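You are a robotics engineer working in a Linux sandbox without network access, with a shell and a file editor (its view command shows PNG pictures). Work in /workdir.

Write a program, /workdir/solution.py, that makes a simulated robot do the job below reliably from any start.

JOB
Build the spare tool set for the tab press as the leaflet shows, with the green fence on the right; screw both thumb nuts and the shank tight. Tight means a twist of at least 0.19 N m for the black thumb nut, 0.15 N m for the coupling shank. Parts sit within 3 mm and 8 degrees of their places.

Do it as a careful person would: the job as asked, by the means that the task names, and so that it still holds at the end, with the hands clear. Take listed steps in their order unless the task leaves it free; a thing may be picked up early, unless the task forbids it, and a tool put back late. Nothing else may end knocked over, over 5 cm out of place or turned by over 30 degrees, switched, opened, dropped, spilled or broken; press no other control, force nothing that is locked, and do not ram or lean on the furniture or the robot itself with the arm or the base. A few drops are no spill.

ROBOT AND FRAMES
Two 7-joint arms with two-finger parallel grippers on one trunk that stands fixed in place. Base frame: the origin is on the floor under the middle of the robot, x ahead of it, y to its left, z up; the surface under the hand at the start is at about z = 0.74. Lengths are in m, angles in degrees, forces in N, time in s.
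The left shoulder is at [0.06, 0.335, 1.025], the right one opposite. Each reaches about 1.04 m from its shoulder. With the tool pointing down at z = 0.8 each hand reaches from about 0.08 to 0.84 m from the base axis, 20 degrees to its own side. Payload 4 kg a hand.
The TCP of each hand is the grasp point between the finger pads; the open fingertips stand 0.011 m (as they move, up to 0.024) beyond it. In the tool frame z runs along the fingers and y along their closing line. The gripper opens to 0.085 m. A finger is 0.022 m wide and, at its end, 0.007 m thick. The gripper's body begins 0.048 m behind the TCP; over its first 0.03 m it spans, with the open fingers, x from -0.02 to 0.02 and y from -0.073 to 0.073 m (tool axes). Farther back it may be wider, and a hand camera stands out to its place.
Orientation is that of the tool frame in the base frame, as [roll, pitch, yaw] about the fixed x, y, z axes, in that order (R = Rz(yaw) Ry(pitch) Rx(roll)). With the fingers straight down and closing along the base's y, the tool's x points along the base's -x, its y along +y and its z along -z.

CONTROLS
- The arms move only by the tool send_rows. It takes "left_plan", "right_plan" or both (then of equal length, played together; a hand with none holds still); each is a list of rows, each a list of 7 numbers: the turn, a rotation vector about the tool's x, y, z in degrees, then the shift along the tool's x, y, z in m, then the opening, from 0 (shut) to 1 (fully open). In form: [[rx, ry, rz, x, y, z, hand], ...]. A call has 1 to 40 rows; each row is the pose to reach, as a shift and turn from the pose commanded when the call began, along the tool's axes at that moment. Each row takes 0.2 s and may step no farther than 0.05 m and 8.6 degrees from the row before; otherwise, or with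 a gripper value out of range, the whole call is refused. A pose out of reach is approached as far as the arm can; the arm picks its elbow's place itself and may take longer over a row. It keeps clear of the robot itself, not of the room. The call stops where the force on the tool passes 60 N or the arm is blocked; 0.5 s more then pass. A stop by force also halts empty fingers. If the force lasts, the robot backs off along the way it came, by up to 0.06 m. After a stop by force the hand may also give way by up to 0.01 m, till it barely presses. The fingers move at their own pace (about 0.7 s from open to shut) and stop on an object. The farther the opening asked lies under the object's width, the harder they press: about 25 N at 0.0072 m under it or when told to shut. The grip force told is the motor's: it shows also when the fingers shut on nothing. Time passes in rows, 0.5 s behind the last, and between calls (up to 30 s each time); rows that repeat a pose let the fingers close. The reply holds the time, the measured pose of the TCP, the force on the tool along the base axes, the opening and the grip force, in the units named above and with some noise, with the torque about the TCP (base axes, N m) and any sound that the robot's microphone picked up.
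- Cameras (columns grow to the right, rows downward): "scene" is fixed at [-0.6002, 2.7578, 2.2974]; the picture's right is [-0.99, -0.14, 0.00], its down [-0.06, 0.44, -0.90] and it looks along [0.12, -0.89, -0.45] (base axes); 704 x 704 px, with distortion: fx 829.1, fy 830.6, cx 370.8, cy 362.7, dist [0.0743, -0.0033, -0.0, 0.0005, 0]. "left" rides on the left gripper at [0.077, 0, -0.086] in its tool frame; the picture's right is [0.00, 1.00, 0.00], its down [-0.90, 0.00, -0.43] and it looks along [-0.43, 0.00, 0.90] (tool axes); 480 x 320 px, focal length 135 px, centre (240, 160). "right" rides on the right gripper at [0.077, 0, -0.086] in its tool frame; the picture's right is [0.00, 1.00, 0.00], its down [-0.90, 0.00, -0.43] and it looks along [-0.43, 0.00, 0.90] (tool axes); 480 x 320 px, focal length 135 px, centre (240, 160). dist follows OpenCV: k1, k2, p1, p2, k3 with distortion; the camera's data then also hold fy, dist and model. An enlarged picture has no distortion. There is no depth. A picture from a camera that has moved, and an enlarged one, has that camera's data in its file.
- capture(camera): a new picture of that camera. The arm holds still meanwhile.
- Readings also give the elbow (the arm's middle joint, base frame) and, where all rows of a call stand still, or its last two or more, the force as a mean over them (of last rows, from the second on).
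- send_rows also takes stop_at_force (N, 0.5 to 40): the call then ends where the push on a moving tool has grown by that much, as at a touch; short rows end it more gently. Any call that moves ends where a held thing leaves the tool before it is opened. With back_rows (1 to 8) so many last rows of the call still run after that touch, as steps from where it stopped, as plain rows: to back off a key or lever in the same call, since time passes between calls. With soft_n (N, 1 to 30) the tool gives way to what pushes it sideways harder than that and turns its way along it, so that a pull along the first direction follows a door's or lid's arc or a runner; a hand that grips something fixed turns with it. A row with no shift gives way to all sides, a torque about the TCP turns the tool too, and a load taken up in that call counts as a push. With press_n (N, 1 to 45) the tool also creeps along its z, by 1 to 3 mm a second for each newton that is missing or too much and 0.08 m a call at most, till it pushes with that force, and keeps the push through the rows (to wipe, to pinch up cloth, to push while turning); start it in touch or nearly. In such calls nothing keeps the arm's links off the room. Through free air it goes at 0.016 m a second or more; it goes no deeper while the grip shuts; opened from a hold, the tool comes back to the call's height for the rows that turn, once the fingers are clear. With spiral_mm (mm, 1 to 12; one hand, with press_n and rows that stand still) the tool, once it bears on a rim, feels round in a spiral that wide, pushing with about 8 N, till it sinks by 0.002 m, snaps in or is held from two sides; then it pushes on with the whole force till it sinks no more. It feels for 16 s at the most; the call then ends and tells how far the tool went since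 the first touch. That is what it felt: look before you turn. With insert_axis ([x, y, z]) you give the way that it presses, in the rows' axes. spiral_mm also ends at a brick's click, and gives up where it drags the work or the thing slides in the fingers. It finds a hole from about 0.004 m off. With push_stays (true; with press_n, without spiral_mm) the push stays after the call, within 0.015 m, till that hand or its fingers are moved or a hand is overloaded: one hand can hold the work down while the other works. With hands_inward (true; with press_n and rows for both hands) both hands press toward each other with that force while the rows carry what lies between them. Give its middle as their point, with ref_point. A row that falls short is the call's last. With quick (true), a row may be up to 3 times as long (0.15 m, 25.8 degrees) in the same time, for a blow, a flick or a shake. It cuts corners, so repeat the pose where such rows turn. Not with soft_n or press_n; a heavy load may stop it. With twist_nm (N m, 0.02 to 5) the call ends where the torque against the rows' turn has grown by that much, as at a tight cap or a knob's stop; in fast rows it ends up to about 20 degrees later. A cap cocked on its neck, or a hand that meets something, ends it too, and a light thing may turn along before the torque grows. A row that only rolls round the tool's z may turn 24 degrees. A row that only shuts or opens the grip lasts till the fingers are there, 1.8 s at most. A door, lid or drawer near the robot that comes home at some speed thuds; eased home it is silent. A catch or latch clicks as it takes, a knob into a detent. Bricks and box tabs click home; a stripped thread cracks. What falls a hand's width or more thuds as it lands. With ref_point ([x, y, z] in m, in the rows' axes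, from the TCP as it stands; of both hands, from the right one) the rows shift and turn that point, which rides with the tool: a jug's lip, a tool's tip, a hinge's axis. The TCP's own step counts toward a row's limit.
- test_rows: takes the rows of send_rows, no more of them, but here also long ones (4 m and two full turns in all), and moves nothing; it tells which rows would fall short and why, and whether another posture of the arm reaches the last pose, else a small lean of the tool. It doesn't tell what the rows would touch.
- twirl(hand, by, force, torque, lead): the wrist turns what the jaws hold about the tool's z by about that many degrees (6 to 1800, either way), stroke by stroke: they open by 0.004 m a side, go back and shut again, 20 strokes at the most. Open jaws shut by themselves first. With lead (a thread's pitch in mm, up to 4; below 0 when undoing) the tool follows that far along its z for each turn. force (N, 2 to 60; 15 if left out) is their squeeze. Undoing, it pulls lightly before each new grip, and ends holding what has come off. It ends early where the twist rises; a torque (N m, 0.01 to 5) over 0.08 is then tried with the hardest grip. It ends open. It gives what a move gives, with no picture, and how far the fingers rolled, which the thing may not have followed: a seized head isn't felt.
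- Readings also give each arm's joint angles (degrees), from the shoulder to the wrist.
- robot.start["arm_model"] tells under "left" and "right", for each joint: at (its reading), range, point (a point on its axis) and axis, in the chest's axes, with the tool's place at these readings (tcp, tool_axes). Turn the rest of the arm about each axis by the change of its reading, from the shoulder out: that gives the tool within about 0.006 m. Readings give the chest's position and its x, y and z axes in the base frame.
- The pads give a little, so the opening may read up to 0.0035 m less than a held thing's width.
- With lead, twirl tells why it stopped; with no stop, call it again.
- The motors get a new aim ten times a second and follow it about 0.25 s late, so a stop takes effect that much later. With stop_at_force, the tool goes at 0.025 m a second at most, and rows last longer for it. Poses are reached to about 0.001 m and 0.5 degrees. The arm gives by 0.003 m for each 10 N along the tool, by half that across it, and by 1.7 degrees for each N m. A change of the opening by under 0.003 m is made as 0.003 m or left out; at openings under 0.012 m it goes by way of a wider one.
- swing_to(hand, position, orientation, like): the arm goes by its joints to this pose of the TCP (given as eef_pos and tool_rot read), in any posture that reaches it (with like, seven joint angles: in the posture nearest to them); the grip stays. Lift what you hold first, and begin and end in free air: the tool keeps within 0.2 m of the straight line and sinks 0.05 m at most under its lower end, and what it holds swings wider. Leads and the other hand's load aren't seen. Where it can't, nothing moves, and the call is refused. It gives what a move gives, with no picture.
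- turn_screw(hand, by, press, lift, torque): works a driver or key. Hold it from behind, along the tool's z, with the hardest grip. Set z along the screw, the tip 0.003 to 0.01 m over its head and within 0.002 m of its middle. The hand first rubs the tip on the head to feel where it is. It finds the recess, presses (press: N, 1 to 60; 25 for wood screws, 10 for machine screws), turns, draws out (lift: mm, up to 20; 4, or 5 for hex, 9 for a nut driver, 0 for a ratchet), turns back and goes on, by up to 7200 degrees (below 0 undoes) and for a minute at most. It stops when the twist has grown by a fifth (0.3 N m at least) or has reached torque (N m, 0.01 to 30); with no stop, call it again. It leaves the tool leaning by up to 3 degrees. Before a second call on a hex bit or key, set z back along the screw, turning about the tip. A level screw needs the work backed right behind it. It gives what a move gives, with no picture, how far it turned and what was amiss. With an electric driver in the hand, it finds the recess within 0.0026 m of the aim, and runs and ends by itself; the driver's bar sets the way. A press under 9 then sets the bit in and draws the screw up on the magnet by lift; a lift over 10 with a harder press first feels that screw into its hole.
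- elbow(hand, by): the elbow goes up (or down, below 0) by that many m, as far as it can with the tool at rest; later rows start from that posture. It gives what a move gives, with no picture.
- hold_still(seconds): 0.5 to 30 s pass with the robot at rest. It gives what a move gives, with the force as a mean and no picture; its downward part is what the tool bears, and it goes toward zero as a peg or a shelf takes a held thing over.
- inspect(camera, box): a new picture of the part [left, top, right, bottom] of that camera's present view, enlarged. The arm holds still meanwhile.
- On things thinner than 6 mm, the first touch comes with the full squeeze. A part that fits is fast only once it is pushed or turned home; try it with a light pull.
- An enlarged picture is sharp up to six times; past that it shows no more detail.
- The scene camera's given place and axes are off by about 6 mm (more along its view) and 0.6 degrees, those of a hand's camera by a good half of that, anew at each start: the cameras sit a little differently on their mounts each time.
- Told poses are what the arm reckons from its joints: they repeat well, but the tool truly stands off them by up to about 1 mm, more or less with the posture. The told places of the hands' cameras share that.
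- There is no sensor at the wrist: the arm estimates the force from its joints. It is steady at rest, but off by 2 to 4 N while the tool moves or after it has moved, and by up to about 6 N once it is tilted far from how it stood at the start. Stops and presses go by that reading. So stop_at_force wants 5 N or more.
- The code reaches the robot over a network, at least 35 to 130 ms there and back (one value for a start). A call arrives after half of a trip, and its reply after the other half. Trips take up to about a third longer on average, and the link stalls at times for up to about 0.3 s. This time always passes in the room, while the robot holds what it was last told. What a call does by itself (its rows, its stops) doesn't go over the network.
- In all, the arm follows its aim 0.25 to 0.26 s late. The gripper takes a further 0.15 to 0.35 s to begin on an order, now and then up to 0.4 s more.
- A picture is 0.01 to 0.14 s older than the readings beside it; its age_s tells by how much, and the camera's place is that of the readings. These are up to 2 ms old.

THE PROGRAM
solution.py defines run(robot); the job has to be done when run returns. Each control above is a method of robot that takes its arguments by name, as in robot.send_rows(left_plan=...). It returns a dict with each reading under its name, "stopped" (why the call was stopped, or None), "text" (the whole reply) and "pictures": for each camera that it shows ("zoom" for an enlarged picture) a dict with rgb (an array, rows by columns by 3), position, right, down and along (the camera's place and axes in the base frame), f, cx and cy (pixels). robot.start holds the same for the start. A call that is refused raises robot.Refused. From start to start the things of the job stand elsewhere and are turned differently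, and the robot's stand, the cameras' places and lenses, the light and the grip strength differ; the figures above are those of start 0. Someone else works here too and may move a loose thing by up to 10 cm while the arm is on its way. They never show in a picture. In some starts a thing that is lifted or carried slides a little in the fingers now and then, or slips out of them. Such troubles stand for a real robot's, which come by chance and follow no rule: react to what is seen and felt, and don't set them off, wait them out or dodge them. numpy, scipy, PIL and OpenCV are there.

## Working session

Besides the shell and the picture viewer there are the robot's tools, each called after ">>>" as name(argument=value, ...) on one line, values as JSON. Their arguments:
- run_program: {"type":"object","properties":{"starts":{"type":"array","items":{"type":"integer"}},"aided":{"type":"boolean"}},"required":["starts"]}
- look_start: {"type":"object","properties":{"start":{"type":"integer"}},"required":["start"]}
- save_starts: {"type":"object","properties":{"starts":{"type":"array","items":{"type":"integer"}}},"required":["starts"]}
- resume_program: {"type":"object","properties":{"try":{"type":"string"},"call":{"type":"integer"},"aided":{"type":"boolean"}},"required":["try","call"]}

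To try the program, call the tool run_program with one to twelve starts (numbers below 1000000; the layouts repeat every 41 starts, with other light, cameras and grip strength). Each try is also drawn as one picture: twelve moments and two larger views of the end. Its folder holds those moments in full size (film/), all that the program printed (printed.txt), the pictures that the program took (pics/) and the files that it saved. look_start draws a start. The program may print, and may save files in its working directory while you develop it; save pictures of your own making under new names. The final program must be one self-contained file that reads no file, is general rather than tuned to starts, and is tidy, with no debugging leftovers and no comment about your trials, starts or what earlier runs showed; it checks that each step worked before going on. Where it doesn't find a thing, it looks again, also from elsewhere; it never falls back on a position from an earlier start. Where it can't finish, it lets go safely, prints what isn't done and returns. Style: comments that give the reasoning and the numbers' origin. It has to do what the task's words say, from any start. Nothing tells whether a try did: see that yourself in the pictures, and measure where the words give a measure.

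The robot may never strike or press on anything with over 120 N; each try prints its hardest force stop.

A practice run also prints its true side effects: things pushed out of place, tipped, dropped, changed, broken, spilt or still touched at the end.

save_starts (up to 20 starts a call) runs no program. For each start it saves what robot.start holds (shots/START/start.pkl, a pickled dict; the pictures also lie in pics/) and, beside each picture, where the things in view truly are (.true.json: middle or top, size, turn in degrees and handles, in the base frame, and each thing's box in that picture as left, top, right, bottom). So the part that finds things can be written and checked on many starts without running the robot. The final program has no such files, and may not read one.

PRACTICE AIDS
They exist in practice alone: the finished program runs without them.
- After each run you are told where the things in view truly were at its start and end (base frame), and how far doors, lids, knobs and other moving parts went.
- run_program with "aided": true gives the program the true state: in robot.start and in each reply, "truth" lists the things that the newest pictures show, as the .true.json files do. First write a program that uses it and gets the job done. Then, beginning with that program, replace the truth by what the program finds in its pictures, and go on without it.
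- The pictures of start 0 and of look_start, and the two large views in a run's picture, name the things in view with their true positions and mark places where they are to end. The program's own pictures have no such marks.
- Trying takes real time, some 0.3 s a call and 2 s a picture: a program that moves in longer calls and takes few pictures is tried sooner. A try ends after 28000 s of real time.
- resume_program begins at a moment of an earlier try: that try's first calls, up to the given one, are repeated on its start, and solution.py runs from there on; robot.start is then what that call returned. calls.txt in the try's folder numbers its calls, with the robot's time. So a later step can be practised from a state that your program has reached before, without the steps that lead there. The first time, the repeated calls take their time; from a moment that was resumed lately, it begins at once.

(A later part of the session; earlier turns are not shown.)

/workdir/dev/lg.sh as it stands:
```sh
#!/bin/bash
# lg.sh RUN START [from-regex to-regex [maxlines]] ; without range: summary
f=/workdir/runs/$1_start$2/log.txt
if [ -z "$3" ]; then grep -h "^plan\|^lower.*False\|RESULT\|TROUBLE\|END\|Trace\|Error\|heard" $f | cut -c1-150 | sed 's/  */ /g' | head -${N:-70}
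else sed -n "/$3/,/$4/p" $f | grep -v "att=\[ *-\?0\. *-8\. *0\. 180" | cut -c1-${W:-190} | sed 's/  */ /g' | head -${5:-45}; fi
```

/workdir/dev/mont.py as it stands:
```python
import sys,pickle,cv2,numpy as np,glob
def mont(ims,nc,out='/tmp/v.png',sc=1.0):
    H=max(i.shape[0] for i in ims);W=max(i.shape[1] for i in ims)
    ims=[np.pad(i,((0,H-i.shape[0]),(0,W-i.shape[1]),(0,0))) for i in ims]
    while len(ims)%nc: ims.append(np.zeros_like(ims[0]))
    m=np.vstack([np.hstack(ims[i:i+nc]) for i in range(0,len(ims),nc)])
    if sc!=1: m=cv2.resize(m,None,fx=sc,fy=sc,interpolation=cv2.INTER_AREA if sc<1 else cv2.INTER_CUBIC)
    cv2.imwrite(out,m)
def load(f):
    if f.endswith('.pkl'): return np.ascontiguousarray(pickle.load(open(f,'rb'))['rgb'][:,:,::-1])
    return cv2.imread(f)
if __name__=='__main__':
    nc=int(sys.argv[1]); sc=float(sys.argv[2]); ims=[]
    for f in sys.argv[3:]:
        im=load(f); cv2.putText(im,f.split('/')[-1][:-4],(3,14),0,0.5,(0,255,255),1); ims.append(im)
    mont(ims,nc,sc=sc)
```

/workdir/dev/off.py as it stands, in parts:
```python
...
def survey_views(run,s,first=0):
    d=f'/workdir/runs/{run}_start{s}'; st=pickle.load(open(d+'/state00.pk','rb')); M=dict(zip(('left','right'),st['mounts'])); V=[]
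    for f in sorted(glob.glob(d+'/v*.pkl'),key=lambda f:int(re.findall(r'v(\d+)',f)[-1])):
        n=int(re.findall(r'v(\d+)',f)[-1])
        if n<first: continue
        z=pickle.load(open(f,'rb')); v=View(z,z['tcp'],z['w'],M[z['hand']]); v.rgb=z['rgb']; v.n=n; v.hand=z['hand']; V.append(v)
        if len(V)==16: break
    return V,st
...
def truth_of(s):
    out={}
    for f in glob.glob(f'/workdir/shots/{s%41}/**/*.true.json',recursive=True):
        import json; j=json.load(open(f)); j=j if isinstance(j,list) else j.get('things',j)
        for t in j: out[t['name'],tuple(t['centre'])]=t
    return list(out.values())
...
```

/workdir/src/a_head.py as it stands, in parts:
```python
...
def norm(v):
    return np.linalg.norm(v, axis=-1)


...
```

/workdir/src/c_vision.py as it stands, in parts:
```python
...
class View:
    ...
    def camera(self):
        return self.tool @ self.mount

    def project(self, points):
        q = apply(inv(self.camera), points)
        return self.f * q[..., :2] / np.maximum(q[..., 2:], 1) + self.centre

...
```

View /workdir/start0/pics/000_scene.png

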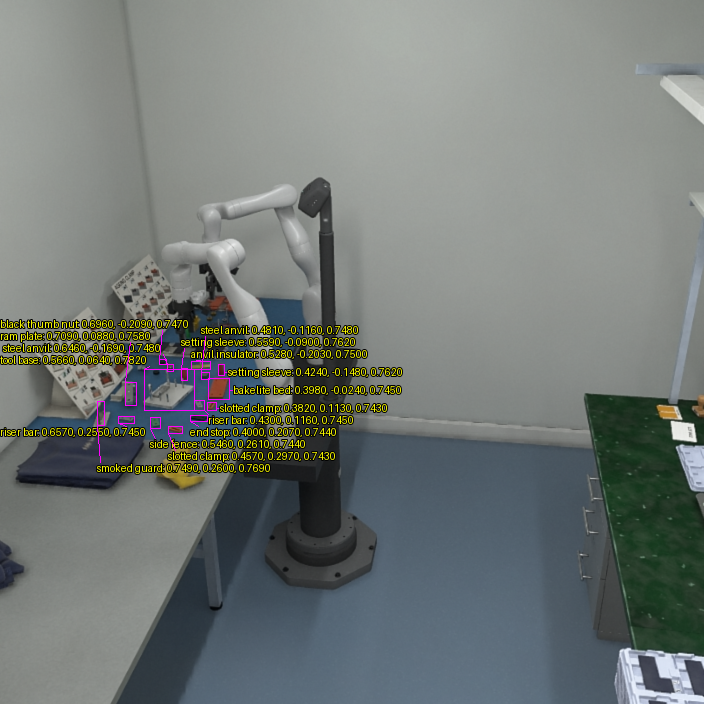

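```bash
cd /workdir && dev/lg.sh 013 0 | tail -22; grep -h "^STEP" runs/013_start{0,5}/log.txt | tr '\n' ';'; ls runs/013_start0 | head -30; ls runs/013_start0/film
```

```text
plan [0s] === end stop [-58. -14. 41.]: from [400. 207. 744.] left att [ -0. -0. 0. 171.] skew 0 open 39 to [561. 123. 803.] [ 0. 0. -0. 170.]
build_in [15s] RESULT end stop [ 0.19 -0.2 0.39 -0.07 -1.57 0.07] 0.81
plan [0s] === side fence [ 58. -14. 41.]: from [545. 261. 744.] left att [ -0. -0. 0. 120.] skew 0 open 39 to [542. 9. 803.] [ 0. 0. -0. 171
build_in [19s] RESULT side fence [ 0.56 -0.27 -0.25 0.22 -1.19 -0.21] 0.84
plan [0s] === slotted clamp [-58. -14. 48.5]: from [382. 113. 743.] left att [ 0. -0. 0. 90.] skew 0 open 33 to [561. 123. 811.] [ 0. 0. -0. 1
build_in [19s] RESULT slotted clamp [ 0.22 -0.04 -0.73 0.03 -0.3 -0.13] 0.80
plan [0s] === slotted clamp [ 58. -14. 48.5]: from [456. 298. 743.] left att [ -0. -0. 0. 161.] skew 0 open 33 to [542. 9. 811.] [ 0. 0. -
build_in [19s] RESULT slotted clamp [ 0.6 0.23 -0.54 -0.03 -0.58 -0.13] 0.80
plan [3s] === thumb nut [-58. -30. 59.]: from [ 685. -115. 747.] right att [ -0. -0. 0. 210.] skew 0 open 39 to [545. 126. 820.] [ 0. 0. -0. 
build_in [338s] RESULT thumb nut [ 0.32 -0.22 -0.13 -0.23 0.54 0. ] 0.80
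plan [2s] === thumb nut [ 58. -30. 59.]: from [ 695. -209. 747.] right att [ -0. -0. 0. 240.] skew 0 open 39 to [527. 11. 820.] [ -0. 0. 0. 
build_in [445s] RESULT thumb nut [ 0.19 -0.1 -0.4 -0.34 0.41 0. ] 0.83
plan [19s] === sleeve [-64. 36. 38.5]: from [ 423. -149. 763.] right att [ -0. 0. 0. 240.] skew 0 open 34 to [430. 20. 787.] [ 0. -0. 0.
plan [16s] === sleeve [-64. 36. 38.5]: from [430. 20. 762.] left att [ 0. -0. 0. 165.] skew 0 open 34 to [612. 121. 803.] [ -0. 0. 0. 156
build_in [30s] RESULT sleeve [ 0.92 -0.37 0.04 -0.12 -0.1 -0. ] 0.80
plan [9s] === sleeve [64. 36. 38.5]: from [559. -90. 762.] right att [ -0. -0. 0. 107.] skew 0 open 34 to [591. -5. 803.] [ 0. 0. -0. 156.] 
build_in [29s] RESULT sleeve [-0.07 -0.29 -0.12 -0.14 -0.14 -0. ] 0.80
plan [0s] === ram plate [ 0. 36. 68.]: from [713. 91. 760.] left att [ 0. -1. 0. 113.] skew 0 open 42 to [601. 58. 825.] [ 0. 0. -0. 81.] detou
TROUBLE in see_base: Lost the base isn't where it was
TROUBLE in build_in: Lost the base isn't where it was
TROUBLE in plan: Trouble no way is found to take the ram plate
END real 1963s built 14
STEP 0 after call 63;STEP 1 after call 83;STEP 2 after call 103;STEP 3 after call 162;STEP 4 after call 182;STEP 5 after call 202;STEP 6 after call 220;STEP 7 after call 240;STEP 8 after call 260;STEP 9 after call 278;STEP 10 after call 296;STEP 11 after call 326;STEP 12 after call 356;STEP 13 after call 393;STEP 14 after call 413;STEP 0 after call 63;STEP 1 after call 83;STEP 2 after call 101;STEP 3 after call 119;STEP 4 after call 139;STEP 5 after call 159;STEP 6 after call 179;STEP 7 after call 199;STEP 8 after call 217;STEP 9 after call 239;STEP 10 after call 300;STEP 11 after call 328;STEP 12 after call 350;STEP 13 after call 370;STEP 14 after call 390;calls.txt
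f005.jpg
f011.jpg
f029.jpg
f067.jpg
f070.jpg
f076.jpg
f077.jpg
f083.jpg
f087.jpg
f090.jpg
f096.jpg
f097.jpg
f103.jpg
f105.jpg
f108.jpg
f116.jpg
f128.jpg
f134.jpg
f146.jpg
f149.jpg
f155.jpg
f156.jpg
f162.jpg
f166.jpg
f169.jpg
f175.jpg
f176.jpg
f182.jpg
f186.jpg
00_0s.png
01_37s.png
02_64s.png
03_131s.png
04_169s.png
05_261s.png
06_327s.png
07_454s.png
08_619s.png
09_889s.png
10_1069s.png
11_1188s.png
```

```bash
cd /workdir && python3 - <<'E'
import re,glob,numpy as np
for f in sorted(glob.glob('runs/01[23]_start*/log.txt')):
    out=[];n=0;kind=''
    for l in open(f):
        if l.startswith('plan'): kind=l.split('===')[1].split('[')[0].strip()
        if l.startswith('see_held'):
            v=np.array([float(x) for x in re.findall(r'-?\d+\.\d*',l.split('axes)')[1])]); n+=1
            if np.abs(v[:3]).max()>1.0 or np.abs(v[3:5]).max()>1.5: out.append((kind,v.round(1).tolist()))
    print(f[5:16],n,out)
E
dev/lg.sh 013 12 | tail -4; grep -n -B6 -A2 "left the tool" runs/013_start12/log.txt | cut -c1-230
```

```text
012_start0/ 3 [('insulator', [-0.8, -0.0, -0.1, 0.0, 2.3, -0.0])]
012_start12 3 [('anvil', [-0.1, -0.0, 0.2, -0.1, 1.9, -0.2]), ('anvil', [0.6, -0.1, 0.8, 0.0, 2.0, 0.3])]
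012_start3/ 3 [('insulator', [-0.6, -0.0, 0.1, -0.0, 1.6, -0.3]), ('anvil', [-1.1, -0.0, -0.2, 0.0, 0.3, -0.4])]
012_start5/ 3 [('insulator', [-6.4, 1.2, 5.6, -0.6, 3.8, -0.9])]
012_start7/ 3 [('insulator', [-0.2, 0.0, 1.0, 0.1, 0.2, -0.2]), ('anvil', [0.3, 0.1, -0.1, 0.2, 2.2, -1.1]), ('anvil', [0.0, 0.1, 0.3, -0.0, 2.4, 0.2])]
012_start9/ 2 [('insulator', [-0.6, -0.2, -0.1, 0.0, 1.7, -0.2])]
013_start0/ 16 [('insulator', [-0.7, -0.0, -0.3, -0.1, 1.8, -0.4]), ('ram plate', [1.1, -0.4, 0.7, -0.0, -0.1, -0.4])]
013_start12 3 [('anvil', [-0.3, 0.1, 1.1, -0.0, 0.1, -0.4])]
013_start5/ 15 [('anvil', [1.0, 0.2, -0.0, 0.0, 0.0, -0.2]), ('anvil', [0.4, 0.1, 1.0, 0.2, 1.6, -0.0]), ('end stop', [0.1, 0.2, 2.7, 0.0, -0.4, -0.1]), ('thumb nut', [-0.1, -0.1, 1.0, -0.0, -0.0, -0.0]), ('sleeve', [-0.2, 0.2, 5.0, 0.1, 0.1, 0.0]), ('ram plate', [-0.2, -0.2, 2.6, -0.7, 0.5, -0.0])]
013_start9/ 5 [('insulator', [0.3, 0.0, 1.6, -0.0, 0.1, -0.4]), ('riser bar', [0.2, -0.1, 2.9, -0.4, 0.9, 0.1])]
plan [0s] === riser bar [-58. -14. 21.5]: from [722. 224. 746.] left att [ -0. -0. 0. 101.] skew 0 open 34 to [520. 13. 783.] [ -0. 0. 0. 1
 | heard: thud
TROUBLE in build_in: Trouble the left arm was stopped in row 5 (left hand): the held thing left the tool; the commanded pose is now the measured one
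END real 435s built 3
160-  #126 t=225.9 (5.8s) l 19 {'stop_at_force': 10} p=[722.3 223.3 796.1] att=[ -0.   0.   0. 101.] w=34.0 F=[-1.2, 0.9, 1.1] Mz=-0.11 
161-    merit v127 riser bar 0.61 at [721.8 223.2 745.5] up 0
162-  #128 t=227.2 (1.0s) l 2  p=[722.1 223.8 796.2] att=[ -0.   0.   0. 101.] w=34.0 F=[-1.0, 0.6, 1.4] Mz=-0.07 
163-  #129 t=229.0 (1.8s) l 6 {'stop_at_force': 10} p=[722.6 223.7 766.1] att=[ -0.   0.   0. 101.] w=34.0 F=[-0.1, 2.2, 1.4] Mz=-0.07 
164-  #130 t=230.8 (2.2s) l 3  p=[722.7 223.6 766.3] att=[ -0.   0.   0. 101.] w=20.0 F=[-0.3, 2.1, 1.5] Mz=-0.07 
165-  #131 t=232.3 (2.4s) l 5 {'stop_at_force': 25} p=[722.3 222.9 791.6] att=[ -0.   0.   0. 101.] w=20.0 F=[0.4, 1.6, -1.4] Mz=-0.15 
166:  #132 t=234.0 (2.7s) l 14  p=[665.8 164.8 891.7] att=[  0.  -0.   0. 123.] w=0.0 F=[-0.9, 0.7, 2.3] Mz=-0.08 q=[5, 54, -27, 55, 22, 76, 30] STOP stopped in row 5 (left hand): the held thing left the tool; the commanded pose i
167-     | heard: thud
168:TROUBLE in build_in: Trouble the left arm was stopped in row 5 (left hand): the held thing left the tool; the commanded pose is now the measured one
169-  #133 t=235.2 (2.2s) l 3  p=[665.4 164.8 960.2] att=[  0.  -0.   0. 123.] w=0.0 F=[0.4, 2.4, 1.8] Mz=-0.1 
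170-  #134 t=238.7 (3.9s) l swing_to  p=[ 330.1  519.7 1000.2] att=[  0.  -0.   0. 200.] w=0.0 F=[2.0, 1.6, -0.6] Mz=0.01 
```

```bash
cd /workdir && W=260 dev/lg.sh 013 0 'STEP 10' 'STEP 11' 40 | tail -24; tail -5 runs/013_start0/calls.txt | cut -c1-200
```

```text
 fit v309 0.77 moved [-0.25 0.08 0.28 0.11 -0.03 0.01] spread 0.4
 fit v309 0.80 moved [-0.54 -0.06 0.65 1.62 -0.36 0.01] spread 8
see_held [1s] thumb nut vs guess (tool axes) [-0.25 0.08 0.28] [ 0.11 -0.03 0.01]
 fit v310 0.74 moved [ 0.11 0.4 0.06 0.01 0.02 -0.02] spread 0.3
see_base [1s] [566.08 63.46 739.9 -0.07 0.01 -99.49]
 #311 t=527.9 (1.0s) r 2 p=[545.3 126.2 832.1] att=[ -0. -0. 0. 126.] w=23.2 F=[0.8, 0.7, -0.4] Mz=-0.1 
 #312 t=530.4 (3.5s) r 10 {'stop_at_force': 8} p=[545.7 125.9 826.5] att=[ -0. -0. 0. 126.] w=23.2 F=[-0.1, -0.3, -0.8] Mz=-0.09 STOP stopped in row
lower [5s] True off [-0.59 0.32 5.63]
 #313 t=574.8 (60.9s) r twirl {'by': 540, 'torque': 0.3, 'lead': 1.25} p=[546.1 125.5 826.2] att=[ -0. 0. 0. 126.] w=35.6 F=[0.7, 0.8, -0.6] Mz=-0.06 
 | fingers rolled: 540.0 | strokes: 4
 #315 t=619.4 (64.6s) r twirl {'by': 540, 'torque': 0.3, 'lead': 1.25} p=[546.4 125.5 824.6] att=[ -0. 1. 0. 126.] w=35.6 F=[1.0, 0.6, 0.9] Mz=-0.05 
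 | fingers rolled: 540.0 | strokes: 4
 #317 t=664.2 (79.6s) r twirl {'by': 540, 'torque': 0.3, 'lead': 1.25} p=[545.6 125.7 823.9] att=[ -0. 1. 0. 125.] w=35.6 F=[0.3, -0.2, -0.3] Mz=-0.16 
 | fingers rolled: 540.0 | strokes: 4
 #319 t=709.1 (87.7s) r twirl {'by': 540, 'torque': 0.3, 'lead': 1.25} p=[546.1 125.8 822.4] att=[ 0. 1. -0. 125.] w=35.6 F=[0.9, 0.0, -0.9] Mz=-0.09 
 | fingers rolled: 540.0 | strokes: 4
 #321 t=721.8 (24.0s) r twirl {'by': 540, 'torque': 0.3, 'lead': 1.25} p=[546.2 125.7 822.4] att=[ -0. 1. 0. 101.] w=35.6 F=[-1.6, -0.3, -1.4] Mz=-0.08 q=[48, 62, 16, 47, -15, 74, -115] STOP the twist at the wrist rose to the torque asked for
 | fingers rolled: 11.0 | strokes: 2 | stopped: the twist at the wrist rose to the torque asked for
 #323 t=723.3 (1.2s) r 3 p=[546.2 125.7 822.4] att=[ -0. 1. 0. 101.] w=28.3 F=[-1.7, -0.4, -1.4] Mz=-0.08 
 #324 t=725.1 (1.7s) r 6 {'stop_at_force': 15} p=[546.6 125.8 847.8] att=[ -0. 1. 0. 101.] w=28.3 F=[0.3, 1.5, -1.8] Mz=-0.1 
 #325 t=726.1 (1.0s) r 2 p=[546.6 125.2 877.6] att=[ -0. 1. 0. 101.] w=28.3 F=[0.4, -1.2, -1.1] Mz=-0.07 
 fit v326 0.80 moved [-0.27 -0.28 -0.13 0.57 0.14 -0.01] spread 1
build_in [338s] RESULT thumb nut [ 0.32 -0.22 -0.13 -0.23 0.54 0. ] 0.80
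STEP 11 after call 326
461 1150.3 s inspect
462 1151.9 s send_rows
463 1152.0 s inspect
464 1183.0 s send_rows
465 1187.5 s swing_to
```

```bash
cd /workdir && python3 - <<'E'
exec(open('dev/off.py').read())
for s in range(20):
    t=[t for t in truth_of(s) if 'ram' in t['name']]
    print(s,[(np.round(np.array(a['centre'])*1000).astype(int).tolist(),np.round(np.array(a['size'])*1000).astype(int).tolist(),round(a['yaw']),{k:v for k,v in a.items() if k not in('name','centre','size','yaw','box')}) for a in t[:1]])
E
W=150 dev/lg.sh 013 0 'STEP 14' 'TROUBLE' 40 | grep '#' | tail -5; grep -h -m1 -o "stopped in row[^|]*as much as.*" runs/011_start0/*.txt | head -2 | cut -c1-300
```

```text
0 [([709, 88, 758], [156, 39, 36], -67, {'tilt': 0, 'foot_top_z': [0.74, 0.776]})]
1 [([769, -99, 765], [156, 39, 36], -135, {'tilt': 0, 'foot_top_z': [0.747, 0.783]})]
2 [([802, 5, 765], [156, 39, 36], -90, {'tilt': 0, 'foot_top_z': [0.747, 0.783]})]
3 [([686, -31, 764], [156, 39, 36], 92, {'tilt': 10, 'foot_top_z': [0.733, 0.795]})]
4 [([746, -32, 758], [156, 39, 36], 90, {'tilt': 0, 'foot_top_z': [0.74, 0.776]})]
5 [([713, 15, 759], [156, 39, 36], 49, {'tilt': 15, 'foot_top_z': [0.736, 0.781]})]
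6 [([805, 88, 765], [156, 39, 36], -91, {'tilt': 0, 'foot_top_z': [0.747, 0.783]})]
7 [([797, 121, 765], [156, 39, 36], -88, {'tilt': 0, 'foot_top_z': [0.747, 0.783]})]
8 [([803, 79, 765], [156, 39, 36], -91, {'tilt': 0, 'foot_top_z': [0.747, 0.783]})]
9 [([719, 20, 756], [156, 39, 36], -93, {'tilt': 45, 'foot_top_z': [0.73, 0.783]})]
10 [([769, -26, 760], [156, 39, 36], 60, {'tilt': 8, 'foot_top_z': [0.736, 0.785]})]
11 [([742, 86, 765], [156, 39, 36], -98, {'tilt': 0, 'foot_top_z': [0.747, 0.783]})]
12 [([589, -331, 758], [156, 39, 36], 9, {'tilt': 0, 'foot_top_z': [0.74, 0.776]})]
13 [([708, 196, 759], [156, 39, 36], 106, {'tilt': 15, 'foot_top_z': [0.736, 0.781]})]
14 [([774, 86, 761], [156, 39, 36], -92, {'tilt': 19, 'foot_top_z': [0.737, 0.786]})]
15 [([752, 55, 765], [156, 39, 36], -90, {'tilt': 0, 'foot_top_z': [0.747, 0.783]})]
16 [([771, 28, 765], [156, 39, 36], -79, {'tilt': 0, 'foot_top_z': [0.747, 0.783]})]
17 [([635, 85, 759], [156, 39, 36], -87, {'tilt': 15, 'foot_top_z': [0.736, 0.781]})]
18 [([789, 143, 765], [156, 39, 36], -83, {'tilt': 0, 'foot_top_z': [0.747, 0.783]})]
19 [([765, 199, 764], [156, 39, 36], -68, {'tilt': 5, 'foot_top_z': [0.741, 0.788]})]
 #421 t=1105.4 (1.2s) l 2 p=[709.5 88.8 807.8] att=[ 2. -5. 0. 113.] w=41.7 F=[0.7, 2.5, 0.8] Mz=0.12 
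 #422 t=1107.2 (2.2s) l 6 {'stop_at_force': 10} p=[711.5 89.7 780.3] att=[ 2. -5. 0. 113.] w=41.7 F=[-1.5, 1.8, 3.1] Mz=0.23 
 #423 t=1108.8 (2.3s) l 3 p=[713.3 91.2 781.6] att=[ 2. -5. 0. 113.] w=29.7 F=[1.4, 0.3, 6.2] Mz=0.05 
 #424 t=1110.4 (2.8s) l 5 {'stop_at_force': 25} p=[712.1 89.9 803.8] att=[ 2. -5. 0. 113.] w=28.8 F=[-0.4, 0.5, -3.4] Mz=0.0 
 #425 t=1112.7 (3.8s) l 8 p=[601.1 58.3 859.7] att=[ 0. 0. -0. 80.] w=28.8 F=[0.7, 0.1, -1.7] Mz=0.2 
stopped in row 26 (right hand): the force on the tool changed by as much as was asked; the commanded pose now lies on the row's line, as far along as the tool got
```

```bash
cd /workdir && python3 - <<'E'
exec(open('dev/off.py').read())
V,st=survey_views('013',9)
c=np.array([719,20,756.])
ims=[]
for v in sorted(V,key=lambda v:norm(v.camera[:3,3]-c))[:6]:
    u=v.project(c)
    if 40<u[0]<440 and 30<u[1]<290:
        im=cv2.getRectSubPix(np.ascontiguousarray(v.rgb[:,:,::-1]),(220,120),tuple(u)); ims.append(cv2.resize(im,None,fx=2.2,fy=2.2,interpolation=cv2.INTER_CUBIC))
ims=ims[:4]
while len(ims)<4: ims.append(ims[0]*0)
cv2.imwrite('/tmp/v.png',np.vstack([np.hstack(ims[:2]),np.hstack(ims[2:])]))
E
```

```text
(no output)
```

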